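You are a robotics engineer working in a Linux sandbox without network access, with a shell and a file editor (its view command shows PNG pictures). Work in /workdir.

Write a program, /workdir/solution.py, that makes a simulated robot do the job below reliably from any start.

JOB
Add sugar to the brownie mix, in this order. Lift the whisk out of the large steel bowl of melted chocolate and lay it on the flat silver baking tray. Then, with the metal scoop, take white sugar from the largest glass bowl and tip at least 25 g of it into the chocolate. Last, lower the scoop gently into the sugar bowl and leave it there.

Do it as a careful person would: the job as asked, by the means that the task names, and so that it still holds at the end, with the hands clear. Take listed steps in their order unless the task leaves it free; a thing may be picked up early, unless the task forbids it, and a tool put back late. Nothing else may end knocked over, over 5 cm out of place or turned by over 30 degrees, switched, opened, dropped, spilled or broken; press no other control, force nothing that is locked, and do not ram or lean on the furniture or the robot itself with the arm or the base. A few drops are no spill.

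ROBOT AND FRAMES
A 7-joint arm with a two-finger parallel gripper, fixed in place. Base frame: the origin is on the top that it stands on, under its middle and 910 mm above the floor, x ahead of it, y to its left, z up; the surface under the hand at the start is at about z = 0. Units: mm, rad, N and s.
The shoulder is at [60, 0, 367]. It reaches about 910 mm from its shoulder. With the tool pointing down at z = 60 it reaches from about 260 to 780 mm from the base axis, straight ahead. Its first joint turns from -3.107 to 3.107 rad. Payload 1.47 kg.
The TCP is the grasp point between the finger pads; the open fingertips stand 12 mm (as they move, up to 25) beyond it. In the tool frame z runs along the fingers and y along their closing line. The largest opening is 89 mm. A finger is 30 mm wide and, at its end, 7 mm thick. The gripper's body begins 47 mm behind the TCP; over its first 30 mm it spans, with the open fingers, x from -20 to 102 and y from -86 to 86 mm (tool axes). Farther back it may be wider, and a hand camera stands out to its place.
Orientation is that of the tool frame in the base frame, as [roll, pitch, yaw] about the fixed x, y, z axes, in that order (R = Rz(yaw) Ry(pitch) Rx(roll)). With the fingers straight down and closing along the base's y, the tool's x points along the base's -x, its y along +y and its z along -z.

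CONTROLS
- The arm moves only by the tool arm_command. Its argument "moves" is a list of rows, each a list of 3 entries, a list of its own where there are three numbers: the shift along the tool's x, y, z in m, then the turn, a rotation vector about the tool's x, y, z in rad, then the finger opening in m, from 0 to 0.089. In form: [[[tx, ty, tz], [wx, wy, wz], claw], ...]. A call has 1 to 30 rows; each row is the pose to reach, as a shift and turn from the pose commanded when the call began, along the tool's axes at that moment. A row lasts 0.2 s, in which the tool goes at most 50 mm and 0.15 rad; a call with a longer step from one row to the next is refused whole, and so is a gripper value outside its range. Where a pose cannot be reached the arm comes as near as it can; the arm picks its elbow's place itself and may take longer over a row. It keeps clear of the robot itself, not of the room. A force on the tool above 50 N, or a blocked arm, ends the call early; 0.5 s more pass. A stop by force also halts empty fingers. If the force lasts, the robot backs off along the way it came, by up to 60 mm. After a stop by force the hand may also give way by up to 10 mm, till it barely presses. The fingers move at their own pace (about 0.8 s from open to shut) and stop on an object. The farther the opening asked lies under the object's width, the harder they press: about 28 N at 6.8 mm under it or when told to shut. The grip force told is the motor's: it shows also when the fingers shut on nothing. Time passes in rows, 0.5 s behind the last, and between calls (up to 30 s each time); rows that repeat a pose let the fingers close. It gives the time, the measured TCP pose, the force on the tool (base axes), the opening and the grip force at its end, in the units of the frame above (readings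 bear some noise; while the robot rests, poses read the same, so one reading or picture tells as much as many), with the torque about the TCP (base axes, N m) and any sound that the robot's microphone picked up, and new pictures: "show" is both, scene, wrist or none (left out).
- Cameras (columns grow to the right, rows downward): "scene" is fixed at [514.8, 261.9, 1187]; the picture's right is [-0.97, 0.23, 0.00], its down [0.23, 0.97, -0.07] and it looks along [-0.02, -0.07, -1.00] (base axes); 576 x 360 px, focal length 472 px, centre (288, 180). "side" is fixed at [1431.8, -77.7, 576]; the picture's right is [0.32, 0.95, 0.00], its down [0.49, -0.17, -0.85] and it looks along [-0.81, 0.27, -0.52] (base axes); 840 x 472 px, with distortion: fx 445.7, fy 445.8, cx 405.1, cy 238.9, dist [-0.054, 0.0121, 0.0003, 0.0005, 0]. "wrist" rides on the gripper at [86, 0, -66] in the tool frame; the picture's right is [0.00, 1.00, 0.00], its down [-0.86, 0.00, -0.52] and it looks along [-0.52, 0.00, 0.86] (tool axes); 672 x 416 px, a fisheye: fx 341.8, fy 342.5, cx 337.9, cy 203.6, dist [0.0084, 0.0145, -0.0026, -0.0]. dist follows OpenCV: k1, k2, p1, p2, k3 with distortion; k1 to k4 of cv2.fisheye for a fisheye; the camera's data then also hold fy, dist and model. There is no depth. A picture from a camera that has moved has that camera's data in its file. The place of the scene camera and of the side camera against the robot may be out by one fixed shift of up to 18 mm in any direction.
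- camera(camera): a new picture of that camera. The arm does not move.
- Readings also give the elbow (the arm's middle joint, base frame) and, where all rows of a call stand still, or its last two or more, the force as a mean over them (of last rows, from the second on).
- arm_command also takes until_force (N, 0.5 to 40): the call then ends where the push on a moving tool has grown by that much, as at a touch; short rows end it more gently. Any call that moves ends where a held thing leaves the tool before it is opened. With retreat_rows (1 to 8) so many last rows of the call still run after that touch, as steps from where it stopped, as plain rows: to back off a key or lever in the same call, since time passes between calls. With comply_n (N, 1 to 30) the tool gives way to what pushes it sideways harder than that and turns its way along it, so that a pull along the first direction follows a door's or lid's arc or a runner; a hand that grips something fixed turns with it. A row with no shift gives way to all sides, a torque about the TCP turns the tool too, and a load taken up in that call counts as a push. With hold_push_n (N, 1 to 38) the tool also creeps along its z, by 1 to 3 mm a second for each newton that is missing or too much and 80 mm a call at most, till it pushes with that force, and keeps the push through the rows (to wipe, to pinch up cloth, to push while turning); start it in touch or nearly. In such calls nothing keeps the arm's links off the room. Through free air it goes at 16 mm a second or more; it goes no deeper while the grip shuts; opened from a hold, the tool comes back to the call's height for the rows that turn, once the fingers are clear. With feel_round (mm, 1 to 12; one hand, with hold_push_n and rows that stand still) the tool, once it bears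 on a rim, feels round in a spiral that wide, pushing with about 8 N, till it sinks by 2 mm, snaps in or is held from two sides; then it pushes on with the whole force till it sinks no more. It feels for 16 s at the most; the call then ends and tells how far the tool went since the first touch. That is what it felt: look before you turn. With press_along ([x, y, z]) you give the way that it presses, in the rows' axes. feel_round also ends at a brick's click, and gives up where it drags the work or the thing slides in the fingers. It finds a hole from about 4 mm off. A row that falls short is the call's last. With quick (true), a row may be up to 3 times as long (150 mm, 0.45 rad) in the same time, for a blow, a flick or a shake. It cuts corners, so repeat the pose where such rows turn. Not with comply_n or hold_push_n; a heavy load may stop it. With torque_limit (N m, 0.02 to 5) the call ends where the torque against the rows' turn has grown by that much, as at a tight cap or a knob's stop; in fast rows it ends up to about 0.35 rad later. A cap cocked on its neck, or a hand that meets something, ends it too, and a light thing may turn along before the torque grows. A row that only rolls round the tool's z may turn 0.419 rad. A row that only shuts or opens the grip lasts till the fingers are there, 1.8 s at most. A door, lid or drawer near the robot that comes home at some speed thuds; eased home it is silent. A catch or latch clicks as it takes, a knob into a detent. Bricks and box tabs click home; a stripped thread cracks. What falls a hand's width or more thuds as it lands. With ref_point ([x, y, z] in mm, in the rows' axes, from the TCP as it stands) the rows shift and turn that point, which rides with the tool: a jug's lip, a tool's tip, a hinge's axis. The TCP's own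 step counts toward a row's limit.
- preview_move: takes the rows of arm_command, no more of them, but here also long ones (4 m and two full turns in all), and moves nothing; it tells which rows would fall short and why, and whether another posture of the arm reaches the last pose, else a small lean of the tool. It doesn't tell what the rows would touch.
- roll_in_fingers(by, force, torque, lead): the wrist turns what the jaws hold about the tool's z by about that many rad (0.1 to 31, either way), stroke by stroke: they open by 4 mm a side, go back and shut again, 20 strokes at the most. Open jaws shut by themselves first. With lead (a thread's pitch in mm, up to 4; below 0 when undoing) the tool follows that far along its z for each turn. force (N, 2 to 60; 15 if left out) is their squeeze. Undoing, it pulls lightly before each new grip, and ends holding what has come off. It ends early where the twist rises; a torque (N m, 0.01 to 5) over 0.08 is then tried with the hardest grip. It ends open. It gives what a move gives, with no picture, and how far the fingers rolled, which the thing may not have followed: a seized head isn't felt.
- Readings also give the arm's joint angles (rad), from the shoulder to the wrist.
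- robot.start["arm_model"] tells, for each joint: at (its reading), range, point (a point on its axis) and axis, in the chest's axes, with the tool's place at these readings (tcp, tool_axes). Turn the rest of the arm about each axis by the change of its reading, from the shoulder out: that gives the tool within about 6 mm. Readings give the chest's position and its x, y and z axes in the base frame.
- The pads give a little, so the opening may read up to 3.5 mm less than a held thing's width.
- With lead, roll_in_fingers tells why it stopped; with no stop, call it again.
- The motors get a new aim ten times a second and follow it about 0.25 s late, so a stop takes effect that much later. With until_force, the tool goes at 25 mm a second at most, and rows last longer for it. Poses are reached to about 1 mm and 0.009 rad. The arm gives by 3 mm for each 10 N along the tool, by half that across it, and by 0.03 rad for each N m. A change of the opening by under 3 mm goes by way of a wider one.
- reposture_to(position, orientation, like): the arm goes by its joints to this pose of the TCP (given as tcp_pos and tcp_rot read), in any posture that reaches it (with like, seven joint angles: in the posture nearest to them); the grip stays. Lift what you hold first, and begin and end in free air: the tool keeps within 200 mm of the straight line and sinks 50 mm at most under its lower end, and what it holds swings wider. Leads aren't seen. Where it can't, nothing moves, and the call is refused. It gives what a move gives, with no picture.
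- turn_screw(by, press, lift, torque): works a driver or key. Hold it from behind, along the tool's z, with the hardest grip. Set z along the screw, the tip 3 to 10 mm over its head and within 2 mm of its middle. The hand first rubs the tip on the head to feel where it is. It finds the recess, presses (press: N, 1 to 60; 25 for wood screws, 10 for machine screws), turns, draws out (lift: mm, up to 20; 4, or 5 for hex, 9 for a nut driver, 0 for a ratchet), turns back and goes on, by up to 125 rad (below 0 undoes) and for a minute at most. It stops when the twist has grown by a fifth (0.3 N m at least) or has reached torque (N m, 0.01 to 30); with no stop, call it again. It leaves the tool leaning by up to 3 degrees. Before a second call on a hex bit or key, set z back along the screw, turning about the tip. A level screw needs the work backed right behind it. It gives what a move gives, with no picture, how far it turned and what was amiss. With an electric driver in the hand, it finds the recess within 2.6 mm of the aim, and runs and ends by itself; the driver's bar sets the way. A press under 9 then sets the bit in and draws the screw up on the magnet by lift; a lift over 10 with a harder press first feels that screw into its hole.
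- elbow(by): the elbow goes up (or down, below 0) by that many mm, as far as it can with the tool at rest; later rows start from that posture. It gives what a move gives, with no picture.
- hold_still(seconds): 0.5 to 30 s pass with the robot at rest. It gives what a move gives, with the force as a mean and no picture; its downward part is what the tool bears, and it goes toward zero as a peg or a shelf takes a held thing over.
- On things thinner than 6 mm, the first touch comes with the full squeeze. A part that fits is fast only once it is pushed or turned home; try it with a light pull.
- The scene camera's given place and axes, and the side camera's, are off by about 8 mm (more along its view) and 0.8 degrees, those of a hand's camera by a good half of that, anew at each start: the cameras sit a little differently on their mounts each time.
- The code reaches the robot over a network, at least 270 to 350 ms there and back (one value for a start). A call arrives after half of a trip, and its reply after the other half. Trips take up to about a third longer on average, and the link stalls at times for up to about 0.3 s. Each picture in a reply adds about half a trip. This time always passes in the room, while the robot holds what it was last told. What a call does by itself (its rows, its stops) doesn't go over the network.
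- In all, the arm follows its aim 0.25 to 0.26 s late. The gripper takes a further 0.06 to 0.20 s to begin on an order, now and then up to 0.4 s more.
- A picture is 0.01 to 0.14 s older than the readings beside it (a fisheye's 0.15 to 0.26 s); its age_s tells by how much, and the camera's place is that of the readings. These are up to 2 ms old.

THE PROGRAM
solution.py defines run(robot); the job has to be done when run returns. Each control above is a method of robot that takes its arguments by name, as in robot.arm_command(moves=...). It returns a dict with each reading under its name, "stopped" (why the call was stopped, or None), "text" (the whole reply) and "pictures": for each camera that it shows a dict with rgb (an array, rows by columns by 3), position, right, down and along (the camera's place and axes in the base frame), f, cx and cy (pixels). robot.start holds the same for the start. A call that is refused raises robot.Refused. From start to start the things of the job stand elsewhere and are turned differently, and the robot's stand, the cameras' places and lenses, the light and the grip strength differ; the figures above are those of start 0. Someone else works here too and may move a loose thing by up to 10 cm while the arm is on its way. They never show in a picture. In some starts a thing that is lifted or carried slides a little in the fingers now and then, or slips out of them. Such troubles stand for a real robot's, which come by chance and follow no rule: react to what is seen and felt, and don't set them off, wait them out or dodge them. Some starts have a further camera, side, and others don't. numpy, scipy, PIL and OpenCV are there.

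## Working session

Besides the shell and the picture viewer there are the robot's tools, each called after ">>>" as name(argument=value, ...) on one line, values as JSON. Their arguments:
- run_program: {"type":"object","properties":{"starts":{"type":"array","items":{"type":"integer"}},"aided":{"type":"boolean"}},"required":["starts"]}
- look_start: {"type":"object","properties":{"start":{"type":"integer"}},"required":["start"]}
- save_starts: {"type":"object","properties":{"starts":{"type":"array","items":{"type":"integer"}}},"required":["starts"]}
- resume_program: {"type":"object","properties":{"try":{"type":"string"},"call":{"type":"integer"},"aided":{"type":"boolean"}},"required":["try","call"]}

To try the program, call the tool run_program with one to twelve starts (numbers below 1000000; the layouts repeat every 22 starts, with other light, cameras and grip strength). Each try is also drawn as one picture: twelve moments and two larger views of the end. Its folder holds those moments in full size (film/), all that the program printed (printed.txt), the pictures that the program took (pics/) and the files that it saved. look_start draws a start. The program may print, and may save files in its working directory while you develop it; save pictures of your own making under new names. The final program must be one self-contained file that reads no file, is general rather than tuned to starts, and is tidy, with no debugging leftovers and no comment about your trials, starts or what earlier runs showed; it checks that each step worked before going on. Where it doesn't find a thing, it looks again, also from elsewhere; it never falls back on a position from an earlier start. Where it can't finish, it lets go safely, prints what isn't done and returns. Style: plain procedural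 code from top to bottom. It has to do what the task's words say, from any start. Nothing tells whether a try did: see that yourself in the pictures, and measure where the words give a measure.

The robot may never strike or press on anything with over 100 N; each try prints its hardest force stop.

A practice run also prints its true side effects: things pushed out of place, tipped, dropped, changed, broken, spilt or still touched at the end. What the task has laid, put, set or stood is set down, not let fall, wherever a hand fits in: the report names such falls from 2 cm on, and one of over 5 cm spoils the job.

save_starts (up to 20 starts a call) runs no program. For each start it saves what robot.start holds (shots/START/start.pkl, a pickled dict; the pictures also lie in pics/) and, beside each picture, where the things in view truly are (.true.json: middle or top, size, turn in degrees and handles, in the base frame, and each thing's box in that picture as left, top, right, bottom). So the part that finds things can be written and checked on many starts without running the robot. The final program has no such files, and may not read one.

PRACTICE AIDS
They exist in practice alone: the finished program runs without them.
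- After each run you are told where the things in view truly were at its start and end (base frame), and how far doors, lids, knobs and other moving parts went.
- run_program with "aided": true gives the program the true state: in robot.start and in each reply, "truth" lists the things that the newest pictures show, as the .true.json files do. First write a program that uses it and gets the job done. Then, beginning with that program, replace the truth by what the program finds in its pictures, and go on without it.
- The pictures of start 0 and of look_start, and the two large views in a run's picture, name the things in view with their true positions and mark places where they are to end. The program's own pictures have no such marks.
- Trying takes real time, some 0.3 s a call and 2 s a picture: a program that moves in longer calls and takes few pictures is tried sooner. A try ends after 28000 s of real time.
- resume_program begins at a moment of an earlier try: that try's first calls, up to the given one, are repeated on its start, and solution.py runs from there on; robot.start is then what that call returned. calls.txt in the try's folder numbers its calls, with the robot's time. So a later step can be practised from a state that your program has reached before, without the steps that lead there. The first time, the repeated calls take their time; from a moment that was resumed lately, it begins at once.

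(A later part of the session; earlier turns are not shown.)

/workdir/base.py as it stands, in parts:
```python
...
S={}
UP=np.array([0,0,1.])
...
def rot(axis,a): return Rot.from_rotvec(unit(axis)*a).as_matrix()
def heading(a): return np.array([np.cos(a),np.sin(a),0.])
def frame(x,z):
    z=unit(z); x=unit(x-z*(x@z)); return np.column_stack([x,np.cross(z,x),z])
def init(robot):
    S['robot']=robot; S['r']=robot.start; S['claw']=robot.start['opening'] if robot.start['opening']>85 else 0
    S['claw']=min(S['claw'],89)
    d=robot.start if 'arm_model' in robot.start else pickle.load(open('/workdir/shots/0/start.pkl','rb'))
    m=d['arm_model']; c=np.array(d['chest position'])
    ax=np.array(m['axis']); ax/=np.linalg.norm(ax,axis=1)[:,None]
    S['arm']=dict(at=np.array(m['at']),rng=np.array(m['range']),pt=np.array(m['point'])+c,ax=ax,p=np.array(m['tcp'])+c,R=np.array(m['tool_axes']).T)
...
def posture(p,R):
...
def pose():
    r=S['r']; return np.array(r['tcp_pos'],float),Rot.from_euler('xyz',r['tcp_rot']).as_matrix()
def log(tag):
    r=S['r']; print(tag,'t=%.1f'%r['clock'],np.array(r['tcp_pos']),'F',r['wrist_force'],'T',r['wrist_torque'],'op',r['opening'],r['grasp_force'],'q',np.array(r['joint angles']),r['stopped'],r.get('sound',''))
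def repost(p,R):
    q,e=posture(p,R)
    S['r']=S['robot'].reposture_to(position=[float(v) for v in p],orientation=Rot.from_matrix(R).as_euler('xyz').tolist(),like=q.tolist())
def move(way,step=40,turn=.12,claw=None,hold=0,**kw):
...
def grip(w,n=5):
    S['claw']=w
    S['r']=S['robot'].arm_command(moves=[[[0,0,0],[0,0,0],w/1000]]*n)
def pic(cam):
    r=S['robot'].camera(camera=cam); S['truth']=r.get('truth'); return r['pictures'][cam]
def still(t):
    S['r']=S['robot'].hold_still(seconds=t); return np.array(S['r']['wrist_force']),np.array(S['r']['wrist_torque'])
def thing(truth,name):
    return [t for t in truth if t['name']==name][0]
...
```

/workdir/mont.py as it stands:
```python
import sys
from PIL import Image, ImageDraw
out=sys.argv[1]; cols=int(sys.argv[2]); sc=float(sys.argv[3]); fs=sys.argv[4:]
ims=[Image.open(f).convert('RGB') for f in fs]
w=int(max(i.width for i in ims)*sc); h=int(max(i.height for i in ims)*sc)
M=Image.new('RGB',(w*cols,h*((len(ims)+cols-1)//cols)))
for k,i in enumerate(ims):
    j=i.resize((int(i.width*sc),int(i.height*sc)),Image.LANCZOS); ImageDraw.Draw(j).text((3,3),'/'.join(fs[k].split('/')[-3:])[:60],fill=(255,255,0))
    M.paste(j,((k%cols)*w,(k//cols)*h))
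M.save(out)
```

View /workdir/pics/a.png

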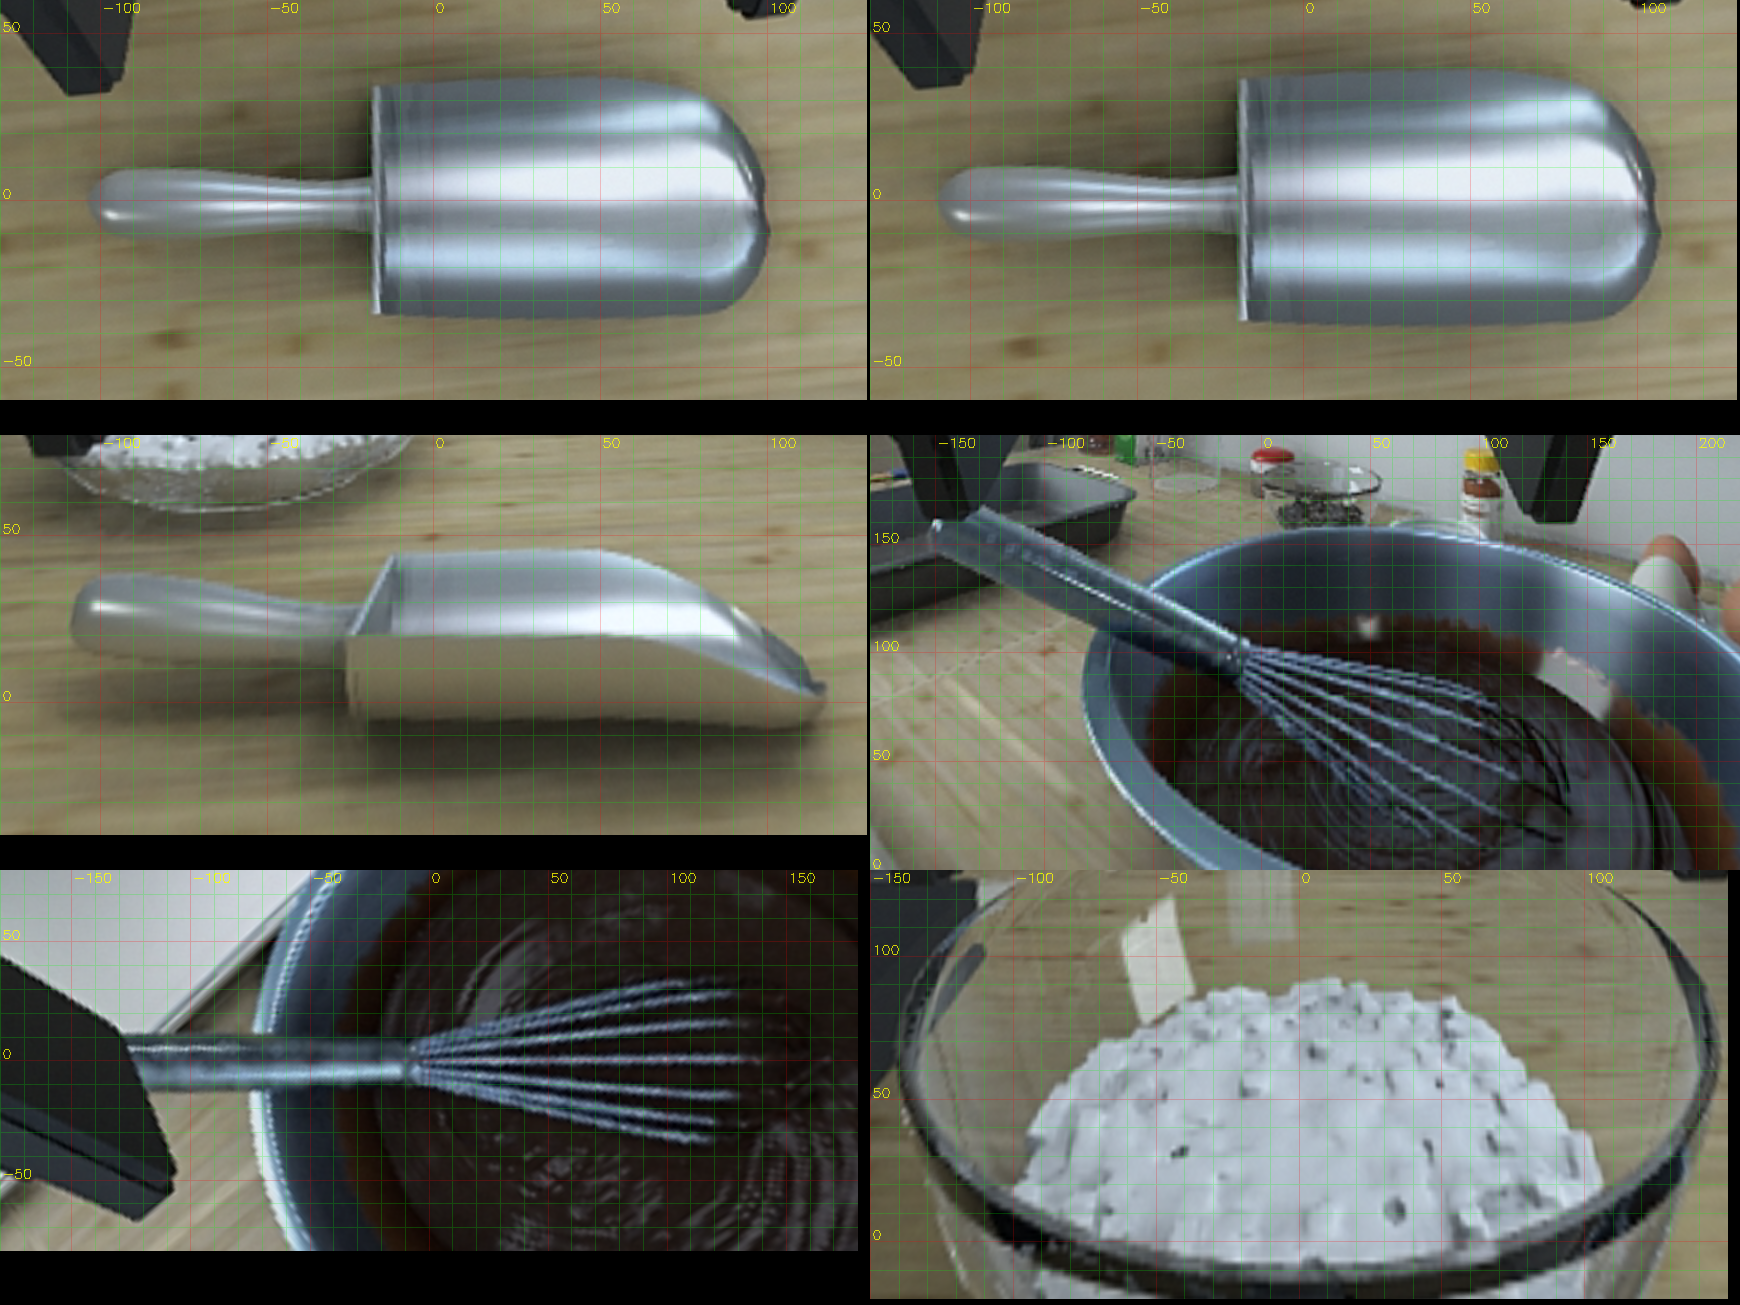

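View /workdir/pics/b.png

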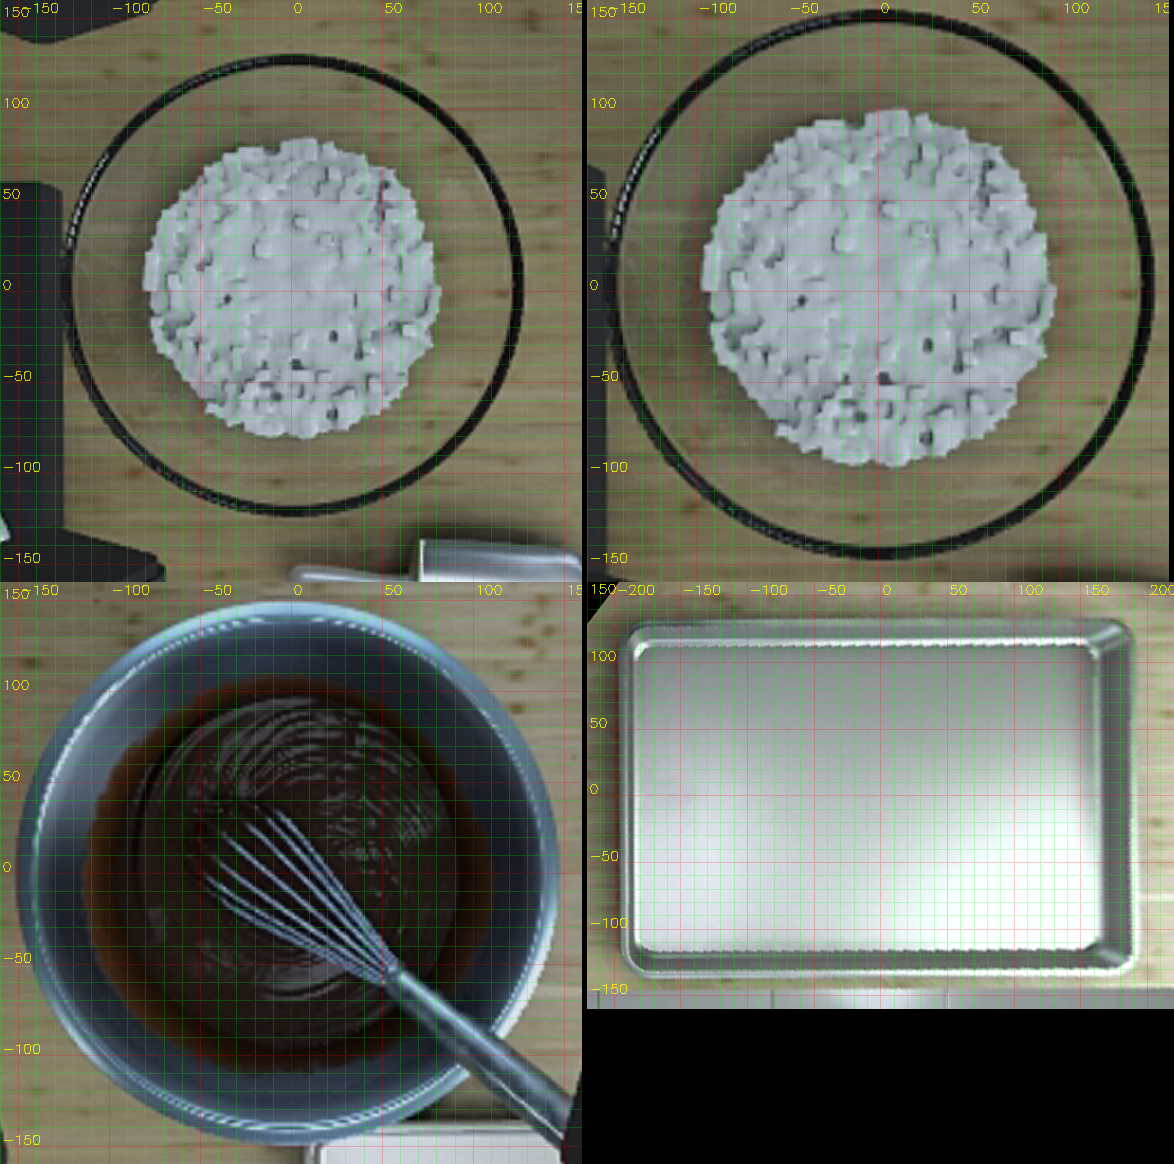

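```bash
cd /workdir; cat >> base.py <<'E'
import re
def weigh(t):
    still(t); return np.array(S['r']['mean force'])
d=np.radians
def transit(p,R,z=300):
    p0,R0=pose()
    if p0[2]<z-5: move([(np.r_[p0[:2],z],R0)])
    repost(np.r_[p[:2],max(p[2],z)],R)
E
cat > e2.py <<'E'
def run(robot):
    init(robot)
    T=robot.start['truth']
    wh=np.array(thing(T,'steel balloon whisk')['centre']); tr=np.array(thing(T,'baking sheet')['top'])
    R=frame(heading(0),-UP); p=np.array([560,30,60.])
    transit(p,R)
    for w in (89,60,45,30,20,0):
        move([(np.r_[p[:2],40],R)],claw=w,hold=4); 
        move([(np.r_[p[:2],0],R)],step=2,until_force=3); log('touch %d'%w)
        print(S['r']['text'].split('\n')[0:2])
        pic('wrist')
        move([(np.r_[p[:2],40],R)])
    a=heading(d(140))*np.cos(d(26))-UP*np.sin(d(26))
    n=frame(-UP,a)[:,0]
    z=rot(a,d(12))@n
    if z@heading(d(50))<0: z=rot(a,d(-12))@n
    lean=d(10)
    Rg=frame(a,z*np.cos(lean)+a*np.sin(lean))
    g=wh-115*a-Rg[:,2]*8
    print(posture(g,Rg),posture(g-Rg[:,2]*90,Rg))
    grip(70)
    transit(g-Rg[:,2]*90,Rg,260); log('pre')
    move([(g-Rg[:,2]*90,Rg)]); pic('wrist'); print(weigh(5))
    move([(g,Rg)],step=15); log('at'); pic('wrist')
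    grip(0); log('grip'); print(weigh(2))
    W=lambda c,A: None
    p1,R1=pose(); loc_a=R1.T@a; loc_c=R1.T@(wh-p1)
    move([(g+[-25,5,130],Rg)],step=15); log('lift'); pic('wrist'); print([t for t in S['truth'] if 'whisk' in t['name']])
    print(weigh(10)); 
    tq=[]
    for i in range(8): tq.append(still(.5)[1])
    print('torque',np.mean(tq,0),R1.T@np.mean(tq,0))
    def hand(c,ax):
        B=frame(ax,frame(-UP,ax)[:,0]); Bl=frame(loc_a,frame(np.array([0,0,1.]),loc_a)[:,0])
        Rr=B@Bl.T; return c-Rr@loc_c,Rr
    ax=heading(0)*np.cos(d(4.6))+UP*np.sin(d(4.6))
    c=tr+[-5,0,25.5]
    pe,Re=hand(c,ax); print(posture(pe,Re))
    pm,Rm=hand(c,heading(d(70)))
    move([(np.r_[680,100,260],Rm),(pe+[-40,0,170],Re),(pe+[0,0,30],Re)],step=25,turn=.1); log('above'); pic('wrist'); pic('scene');print([t for t in S['truth'] if 'whisk' in t['name']])
    move([(pe-[0,0,15],Re)],step=2,until_force=2); log('down'); print(pe, weigh(2)); pic('scene');print([t for t in S['truth'] if 'whisk' in t['name']])
    grip(50); pic('wrist');print([t for t in S['truth'] if 'whisk' in t['name']])
    p,R=pose(); move([(p-R[:,2]*120,R)],step=20); pic('wrist')
E
cat base.py e2.py > solution.py
```

```text
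(no output)
```

>>> run_program(starts=[0], aided=true)

```text
start 0: the program ran to its end; ended at 118 s after 57 calls; force stops 0; side effects: none; picture: runs/004_start0/film.png
truly, at the start (base frame, mm): steel balloon whisk middle [733.0, 229.0, 90.0], turned 140.0 degrees; baking sheet top [886.0, -20.0, 4.0], turned 0.0 degrees; flour scoop middle [381.0, -51.0, 21.0], turned 174.0 degrees; large glass bowl of sugar middle [278.0, 157.0, 53.0], turned 95.0 degrees; large steel mixing bowl middle [682.0, 283.0, 53.0], turned 0.0 degrees; sugar bowl top [278.0, 157.0, 5.0], turned 95.0 degrees
truly, at the end (base frame, mm): steel balloon whisk middle [881.0, -22.0, 29.0], turned -1.0 degrees; baking sheet top [886.0, -20.0, 4.0], turned 0.0 degrees; flour scoop middle [381.0, -51.0, 21.0], turned 174.0 degrees; large glass bowl of sugar middle [278.0, 157.0, 53.0], turned 95.0 degrees; large steel mixing bowl middle [682.0, 283.0, 53.0], turned 0.0 degrees; sugar bowl top [278.0, 157.0, 5.0], turned 95.0 degrees; baking tray middle [886.0, -20.0, 9.0], turned 0.0 degrees
the tool changed by as much as was asked; the commanded pose now lies on the row's line, as far along as the tool got 
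['clock: 36.7', 'tcp_pos: [561.1, 30.2, 25.2]']
touch 0 t=43.0 [560.   30.6  24.4] F [0.4, 0.0, 0.9] T [-0.01, -0.02, -0.04] op 0.2 23.1 q [ 0.07  0.69 -0.01  2.07  0.01  0.38  0.05] stopped in row 10: the force on the tool changed by as much as was asked; the commanded pose now lies on the row's line, as far along as the tool got 
['clock: 43.0', 'tcp_pos: [560.0, 30.6, 24.4]']
(array([ 0.23,  1.06, -0.  ,  1.05, -0.14,  0.71, -2.18]), np.float64(3.0851009993360924e-13)) (array([ 0.25,  0.8 , -0.  ,  1.25, -0.14,  0.76, -2.18]), np.float64(2.86785189868798e-13))
pre t=53.0 [779.9 164.1 260.7] F [0.8, 0.1, -0.4] T [0.01, 0.02, -0.03] op 69.7 0.1 q [ 0.25  0.78 -0.    1.22 -0.12  0.82 -2.2 ] None 
[-0.01 -0.03 -0.12]
at t=63.5 [810.  162.1 148.4] F [0.7, -0.8, -0.2] T [0.03, -0.02, 0.02] op 69.7 0.1 q [ 0.23  1.06  0.    1.05 -0.14  0.71 -2.19] None 
grip t=67.3 [810.1 162.3 148.8] F [0.1, -0.5, 0.6] T [-0.01, -0.02, 0.0] op 25.3 27.7 q [ 0.23  1.06  0.    1.05 -0.14  0.7  -2.19] None 
[-0.06  0.08  0.18]
lift t=72.8 [783.4 165.8 276.6] F [-0.7, -0.3, -2.1] T [-0.04, -0.07, 0.01] op 25.3 28.1 q [ 0.26  0.78 -0.02  1.16 -0.11  0.87 -2.21] None 
[{'name': 'steel balloon whisk', 'centre': [706.0, 233.0, 218.0], 'size': [325.0, 70.0, 69.0], 'yaw': 140.0, 'tilt': 27, 'foot_top_z': [113.0, 323.0]}]
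[ 0.01  0.09 -1.15]
torque [-0.06 -0.08  0.  ] [-0.   -0.1  -0.02]
(array([-0.03,  1.09,  0.  ,  1.33,  0.02,  0.46, -0.04]), np.float64(4.639881704694012e-13))
above t=103.4 [764.  -19.3  59.6] F [1.0, 0.8, -1.5] T [0.0, 0.14, 0.02] op 25.3 27.4 q [ 0.2   1.05 -0.3   1.35  0.47  0.55 -0.29] None 
[{'name': 'steel balloon whisk', 'centre': [881.0, -20.0, 59.0], 'size': [325.0, 70.0, 69.0], 'yaw': 0.0, 'tilt': 21, 'foot_top_z': [0.0, 117.0]}]
down t=108.6 [763.1 -21.5  32.2] F [0.2, 0.2, -0.3] T [0.05, 0.14, 0.0] op 25.3 27.9 q [ 0.18  1.11 -0.28  1.32  0.47  0.52 -0.3 ] stopped in row 16: the force on the tool changed by as much as was asked; the commanded pose now lies on the row's line, as far along as the tool got 
[763.38 -20.16  28.41] [ 0.4  -0.03  0.01]
[{'name': 'steel balloon whisk', 'centre': [881.0, -22.0, 32.0], 'size': [325.0, 70.0, 69.0], 'yaw': 0.0, 'tilt': 21, 'foot_top_z': [-26.0, 91.0]}]
[{'name': 'steel balloon whisk', 'centre': [881.0, -22.0, 29.0], 'size': [325.0, 70.0, 69.0], 'yaw': -1.0, 'tilt': 23, 'foot_top_z': [-29.0, 86.0]}]
```

```bash
cd /workdir; grep touch runs/004_start0/printed.txt | cut -c1-110; python3 mont.py pics/a.png 4 0.65 $(ls runs/004_start0/pics/*wrist.png | tail -n +2 | sed -n '1p;4p;6,20p') $(ls runs/004_start0/pics/*scene.png | tail -1)
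```

```text
touch 89 t=10.9 [559.3  29.8  12.3] F [0.0, -1.0, 0.7] T [0.01, 0.02, 0.01] op 88.4 0.0 q [ 0.07  0.72 -0.01  
touch 60 t=17.7 [559.7  31.4  21.1] F [-0.5, 0.0, 1.2] T [-0.01, 0.0, -0.02] op 60.0 0.2 q [ 0.07  0.69 -0.01 
touch 45 t=24.3 [560.   29.6  23.7] F [0.1, -0.2, 0.8] T [0.02, 0.0, 0.02] op 44.7 0.1 q [ 0.07  0.69 -0.01  2
touch 30 t=30.6 [560.5  29.9  25.1] F [0.1, -0.2, 0.1] T [-0.01, 0.0, -0.03] op 30.1 0.1 q [ 0.07  0.68 -0.01 
touch 20 t=36.7 [561.1  30.2  25.2] F [-0.1, -0.8, 0.6] T [0.0, -0.01, 0.04] op 20.0 0.1 q [ 0.07  0.69 -0.01 
touch 0 t=43.0 [560.   30.6  24.4] F [0.4, 0.0, 0.9] T [-0.01, -0.02, -0.04] op 0.2 23.1 q [ 0.07  0.69 -0.01 
```

View /workdir/pics/a.png

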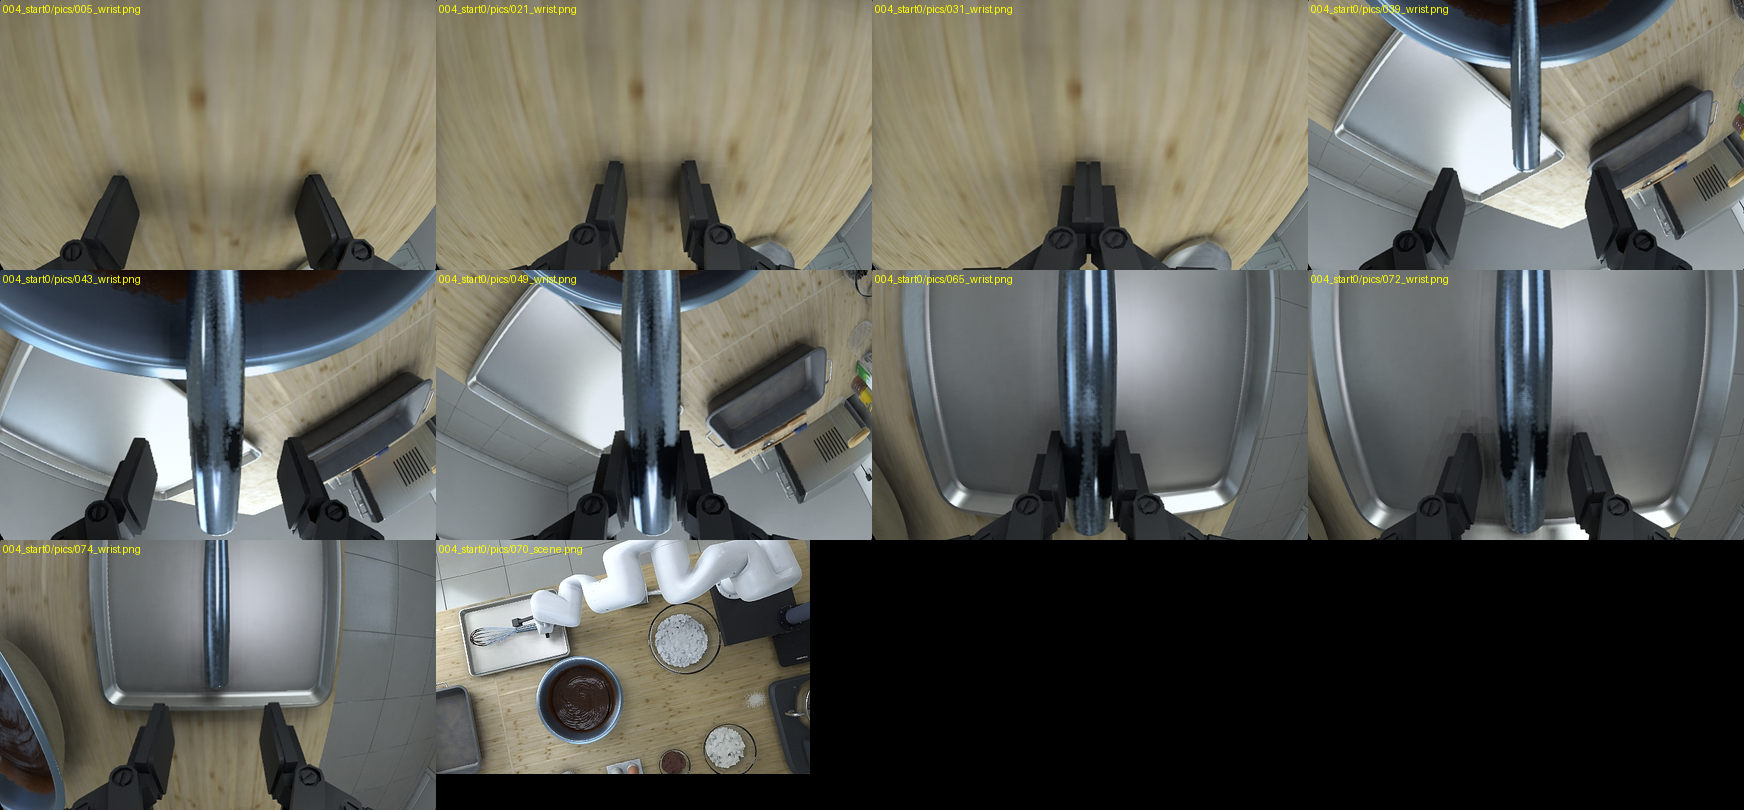

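View /workdir/runs/004_start0/film.png

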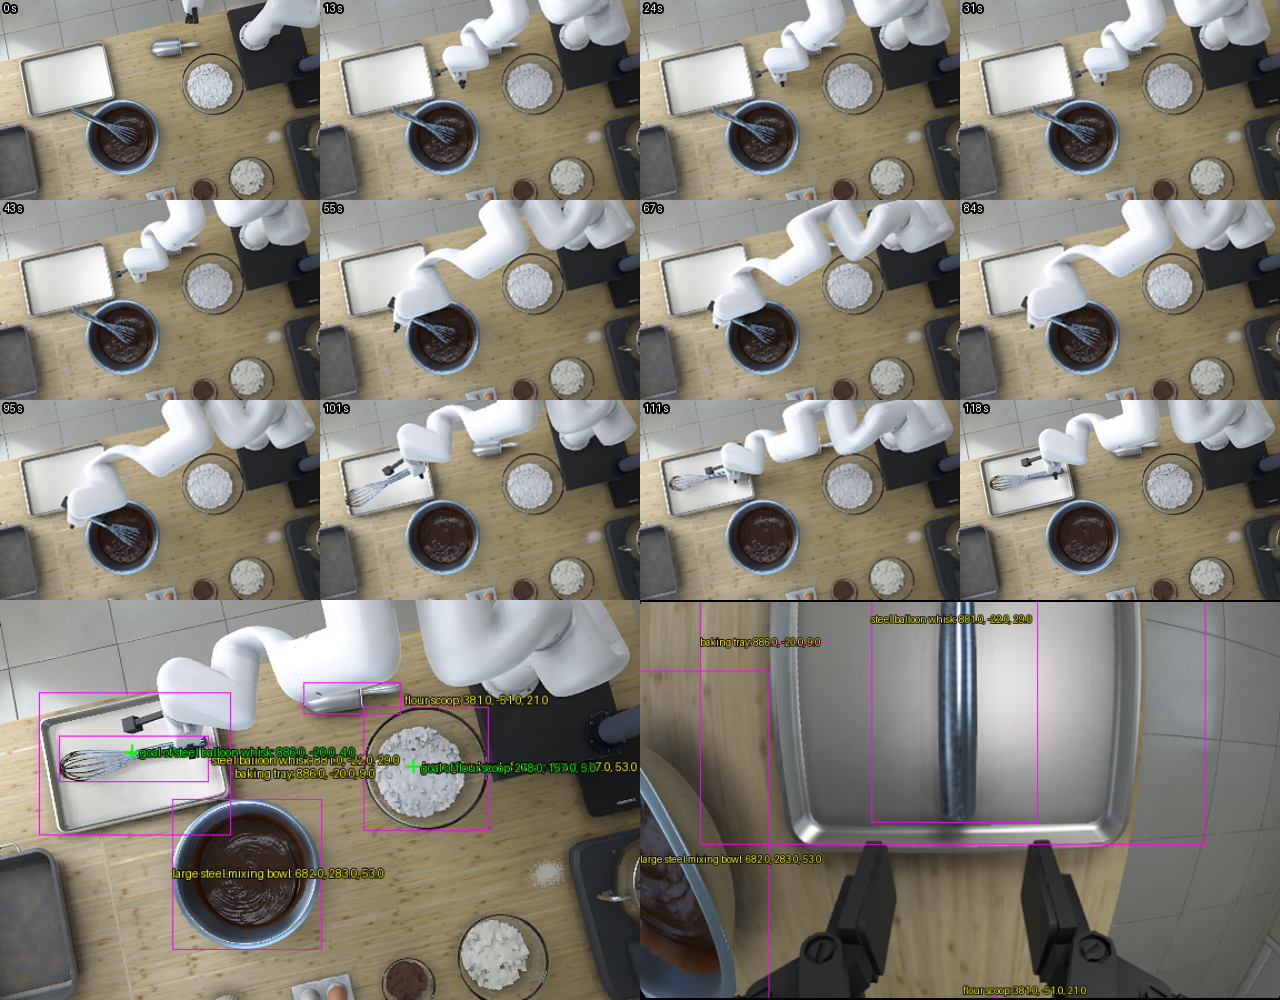

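```bash
cd /workdir; cat > e3.py <<'E'
TIP=np.array([109,0,6.])
def spose(c,psi,u,z,th):
    R=rot(UP,psi)@rot([0,1,0],d(th))
    return np.r_[c[:2],0]+heading(psi)*u+UP*z-R@TIP,R
def hand(p,R):
    return p+R@S['gp'],R@S['gR']
def tr(name): 
    print('   truth',[(t['centre'],t['yaw'],t['tilt']) for t in S['truth'] if name in t['name'] and 'centre' in t])
def run(robot):
    init(robot); S['claw']=50
    sc=np.array([381,-51,0.]); yaw=d(174-180); su=np.array([278,157,0.]); st=np.array([682,283,0.])
    Rs=rot(UP,yaw); a=d(15)
    S['gR']=frame(heading(0),np.array([np.sin(a),0,-np.cos(a)])); S['gp']=np.array([-52,0,31.])
    p,R=hand(sc,Rs); print(posture(p,R))
    transit(p+UP*100,R,220); move([(p+UP*80,R)],claw=60); pic('wrist'); print('zero',weigh(10))
    move([(p,R)],step=15); grip(0); log('grip'); pic('wrist'); tr('scoop')
    move([(p+UP*150,R)],step=20); pic('wrist'); tr('scoop'); print('empty',weigh(10))
    psi=d(90)
    way=lambda L,c=su,ps=psi:[hand(*spose(c,ps,*w)) for w in L]
    for w in [(-45,130,58),(-45,14,58),(50,14,30),(85,45,17),(100,130,-8)]: print(w,posture(*way([w])[0]))
    move(way([(30,180,0),(-45,130,58),(-45,55,58)]),step=25); log('above'); pic('wrist'); tr('scoop')
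    for w in [(-45,30,58),(-35,16,55),(-10,14,47),(20,14,38),(50,15,30),(72,27,22),(86,45,15),(95,70,6),(100,105,-3),(100,140,-10)]:
        move(way([w]),step=5,turn=.04); log(str(w)); pic('wrist'); tr('scoop'); tr('sugar')
    print('full',weigh(10)); pic('scene'); pic('side')
    way2=lambda L:way(L,st)
    move(way2([(40,150,-10)]),step=20,turn=.05); log('over'); print('full',weigh(5))
    move(way2([(10,115,20),(-10,85,50),(-15,80,72)]),step=10,turn=.06,hold=5); log('pour'); pic('wrist');pic('side');pic('scene'); print('poured',weigh(10))
    move(way2([(40,150,0)]),step=20); pic('wrist'); pic('scene')
    move(way([(60,150,10),(65,70,20)]),step=25); 
    move(way([(65,15,20)]),step=2,until_force=2); log('down'); print(weigh(2)); pic('wrist'); tr('scoop')
    grip(45); pic('wrist'); tr('scoop')
    p,R=pose(); move([(p+UP*150,R)],step=20); pic('wrist'); pic('scene'); pic('side')
E
cat base.py e3.py > solution.py
```

```text
(no output)
```

>>> resume_program(try="004_start0", call=57, aided=true)

```text
start 0: the program crashed; ended at 212 s after 41 calls; force stops 0; side effects: none; picture: runs/005_start0/film.png
truly, at the start (base frame, mm): steel balloon whisk middle [733.0, 229.0, 90.0], turned 140.0 degrees; baking sheet top [886.0, -20.0, 4.0], turned 0.0 degrees; flour scoop middle [381.0, -51.0, 21.0], turned 174.0 degrees; large glass bowl of sugar middle [278.0, 157.0, 53.0], turned 95.0 degrees; large steel mixing bowl middle [682.0, 283.0, 53.0], turned 0.0 degrees; sugar bowl top [278.0, 157.0, 5.0], turned 95.0 degrees
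truly, at the end (base frame, mm): steel balloon whisk middle [881.0, -22.0, 29.0], turned -1.0 degrees; baking sheet top [886.0, -20.0, 4.0], turned 0.0 degrees; flour scoop middle [433.0, -121.0, 21.0], turned -176.0 degrees; large glass bowl of sugar middle [278.0, 157.0, 53.0], turned 95.0 degrees; large steel mixing bowl middle [682.0, 283.0, 53.0], turned 0.0 degrees; baking tray middle [886.0, -20.0, 9.0], turned 0.0 degrees; egg middle [620.0, 581.0, 39.0], turned 1.0 degrees; egg middle [560.0, 581.0, 39.0], turned -1.0 degrees; ramekin middle [801.0, 575.0, 23.0], turned 0.0 degrees
 80.  117.1] F [-0.2, 0.5, -1.0] T [0.0, 0.02, -0.03] op 0.0 18.2 q [ 0.1  -0.21  0.42  2.98 -0.3   0.49 -0.79] None 
   truth [([433.0, -121.0, 21.0], -176.0, 21)]
   truth [([278.0, 157.0, 53.0], 95.0, 0)]
(72, 27, 22) t=174.2 [278.7  88.1 110. ] F [0.7, -0.7, 0.0] T [0.08, 0.0, -0.01] op 0.0 18.6 q [ 0.15 -0.19  0.31  3.02 -0.15  0.36 -0.97] None 
   truth [([433.0, -121.0, 21.0], -176.0, 21)]
   truth [([278.0, 157.0, 53.0], 95.0, 0)]
(86, 45, 15) t=176.5 [278.2  94.8 110.4] F [-0.2, -0.5, -0.2] T [-0.03, 0.01, 0.0] op 0.0 18.6 q [ 0.3  -0.21  0.15  3.07  0.11  0.28 -1.23] None 
   truth [([433.0, -121.0, 21.0], -176.0, 21)]
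   truth [([278.0, 157.0, 53.0], 95.0, 0)]
(95, 70, 6) t=178.7 [278.3  93.9 111.2] F [0.8, -0.3, -0.1] T [-0.03, 0.01, 0.0] op 0.0 18.6 q [ 0.56 -0.22 -0.17  3.08  0.49  0.25 -1.65] None 
   truth [([433.0, -121.0, 21.0], -176.0, 21)]
   truth [([278.0, 157.0, 53.0], 95.0, 0)]
(100, 105, -3) t=181.2 [277.8  95.7 121.9] F [-0.1, -0.7, -0.2] T [0.04, 0.01, 0.0] op 0.0 18.2 q [ 0.26 -0.27  0.1   3.06  0.96  0.39 -2.11] None 
   truth [([433.0, -121.0, 21.0], -176.0, 21)]
   truth [([278.0, 157.0, 53.0], 95.0, 0)]
(100, 140, -10) t=183.5 [277.4  94.3 136.6] F [0.1, 0.3, 0.4] T [0.0, -0.01, -0.04] op 0.0 18.4 q [ 0.15 -0.35  0.06  3.07  0.98  0.55 -2.24] None 
   truth [([433.0, -121.0, 21.0], -176.0, 21)]
   truth [([278.0, 157.0, 53.0], 95.0, 0)]
full [ 0.06 -0.02  0.04]
over t=200.9 [680.3 160.5 146.3] F [0.0, -0.2, 0.7] T [-0.02, -0.02, -0.01] op 0.0 18.2 q [ 0.14  0.77 -0.01  1.51  0.57  0.89 -1.81] None 
full [ 0.04  0.03 -0.14]
Traceback (most recent call last):
  File "solution.py", line 117, in run
    move(way2([(10,115,20),(-10,85,50),(-15,80,72)]),step=10,turn=.06,hold=5); log('pour'); pic('wrist');pic('side');pic('scene'); print('poured',weigh(10))
    ~~~~^^^^^^^^^^^^^^^^^^^^^^^^^^^^^^^^^^^^^^^^^^^^^^^^^^^^^^^^^^^^^^^^^^^^^
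  File "solution.py", line 66, in move
    S['r']=S['robot'].arm_command(moves=rows,**kw)
           ~~~~~~~~~~~~~~~~~~~~~~^^^^^^^^^^^^^^^^^
Refused: row 1 steps farther than a row can; nothing moved
```

```bash
cd /workdir; head -24 runs/005_start0/printed.txt | cut -c1-250; tail -8 runs/005_start0/calls.txt;  python3 mont.py pics/a.png 3 0.65 $(ls runs/005_start0/pics/*wrist.png | sed -n '1,3p') 
```

```text
(array([-0.19,  0.51, -0.01,  3.  , -0.05, -0.64, -0.05]), np.float64(3.946709791452302e-13))
zero [0.01 0.01 0.05]
grip t=139.3 [329.8 -46.2  28.6] F [-0.3, -0.7, 1.1] T [0.0, 0.06, -0.02] op 0.0 18.4 q [ 0.04  0.55 -0.27  2.99 -0.26 -0.66  0.16] None 
   truth [([433.0, -121.0, 21.0], -176.0, 21)]
   truth [([433.0, -121.0, 21.0], -176.0, 21)]
empty [0.   0.02 0.04]
(-45, 130, 58) (array([ 0.77, -0.42,  0.  ,  2.66, -0.51,  1.49, -0.6 ]), np.float64(2.665639175467578e-13))
(-45, 14, 58) (array([ 0.72, -0.08,  0.  ,  2.76, -0.61,  1.1 , -0.39]), np.float64(1.9488712908042556e-13))
(50, 14, 30) (array([ 0.48, -0.18, -0.01,  2.96, -0.49,  0.52, -0.66]), np.float64(2.0859928242186717e-13))
(85, 45, 17) (array([ 0.42, -0.23, -0.01,  3.05, -0.1 ,  0.34, -1.06]), np.float64(2.5905185878988635e-13))
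(100, 130, -8) (array([ 0.2 , -0.33,  0.05,  3.06,  0.96,  0.5 , -2.2 ]), np.float64(2.694279744359047e-13))
above t=160.7 [278.8  47.4 205.8] F [-0.2, -0.2, 0.0] T [0.03, -0.01, 0.0] op 0.0 18.3 q [ 0.12 -0.28  0.63  2.76 -0.43  1.17 -0.6 ] None 
   truth [([433.0, -121.0, 21.0], -176.0, 21)]
(-45, 30, 58) t=163.3 [279.   48.4 180.6] F [-0.2, 0.0, -0.6] T [-0.02, 0.02, -0.02] op 0.0 18.3 q [ 0.09 -0.19  0.64  2.77 -0.49  1.09 -0.52] None 
   truth [([433.0, -121.0, 21.0], -176.0, 21)]
   truth [([278.0, 157.0, 53.0], 95.0, 0)]
(-35, 16, 55) t=165.4 [277.3  51.4 162.2] F [0.1, 0.0, 0.9] T [-0.02, 0.0, 0.0] op 0.0 17.9 q [ 0.08 -0.15  0.64  2.79 -0.52  1.02 -0.48] None 
   truth [([433.0, -121.0, 21.0], -176.0, 21)]
   truth [([278.0, 157.0, 53.0], 95.0, 0)]
(-10, 14, 47) t=167.6 [278.5  54.4 148.1] F [-0.2, 0.2, 0.6] T [0.0, -0.01, 0.01] op 0.0 17.8 q [ 0.07 -0.21  0.56  2.86 -0.46  0.85 -0.58] None 
   truth [([433.0, -121.0, 21.0], -176.0, 21)]
   truth [([278.0, 157.0, 53.0], 95.0, 0)]
(20, 14, 38) t=169.7 [277.8  66.3 133.9] F [0.3, -0.5, 0.5] T [-0.01, 0.03, 0.02] op 0.0 18.4 q [ 0.09 -0.24  0.49  2.93 -0.38  0.67 -0.69] None 
   truth [([433.0, -121.0, 21.0], -176.0, 21)]
90 183.5 s arm_command
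91 183.8 s camera
92 194.8 s hold_still
93 195.2 s camera
94 195.7 s camera
95 200.9 s arm_command
96 206.7 s hold_still
97 211.8 s arm_command
```

View /workdir/runs/005_start0/film.png

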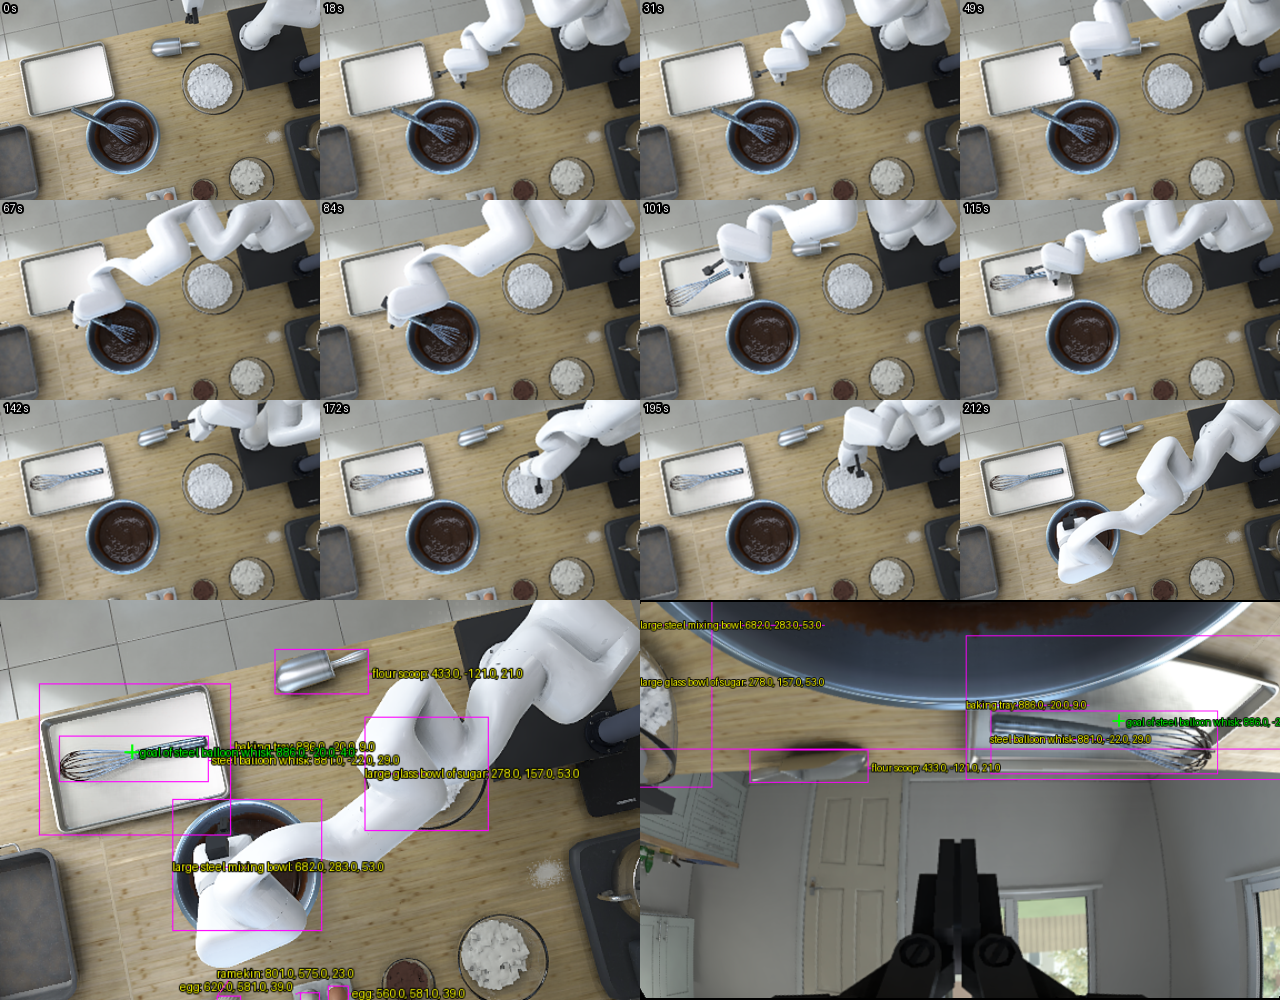

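```bash
cd /workdir; ls runs/005_start0/pics | head -20; sed -n 55,68p runs/005_start0/calls.txt; python3 mont.py pics/a.png 3 0.8 $(ls runs/005_start0/pics/*wrist.png | sed -n '1,3p') runs/004_start0/pics/070_scene.png $(ls runs/005_start0/pics/*side.png runs/005_start0/pics/*scene.png | tail -2)
```

```text
076_wrist.json
076_wrist.png
081_wrist.json
081_wrist.png
086_wrist.json
086_wrist.png
089_wrist.json
089_wrist.png
094_wrist.json
094_wrist.png
097_wrist.json
097_wrist.png
099_wrist.json
099_wrist.png
101_wrist.json
101_wrist.png
103_wrist.json
103_wrist.png
106_wrist.json
106_wrist.png
55 114.5 s camera
56 116.9 s arm_command
57 117.2 s camera
58 118.8 s arm_command
59 121.8 s reposture_to
60 123.3 s arm_command
61 123.7 s camera
62 134.7 s hold_still
63 136.7 s arm_command
64 139.3 s arm_command
65 139.7 s camera
66 142.3 s arm_command
67 142.7 s camera
68 153.7 s hold_still
```

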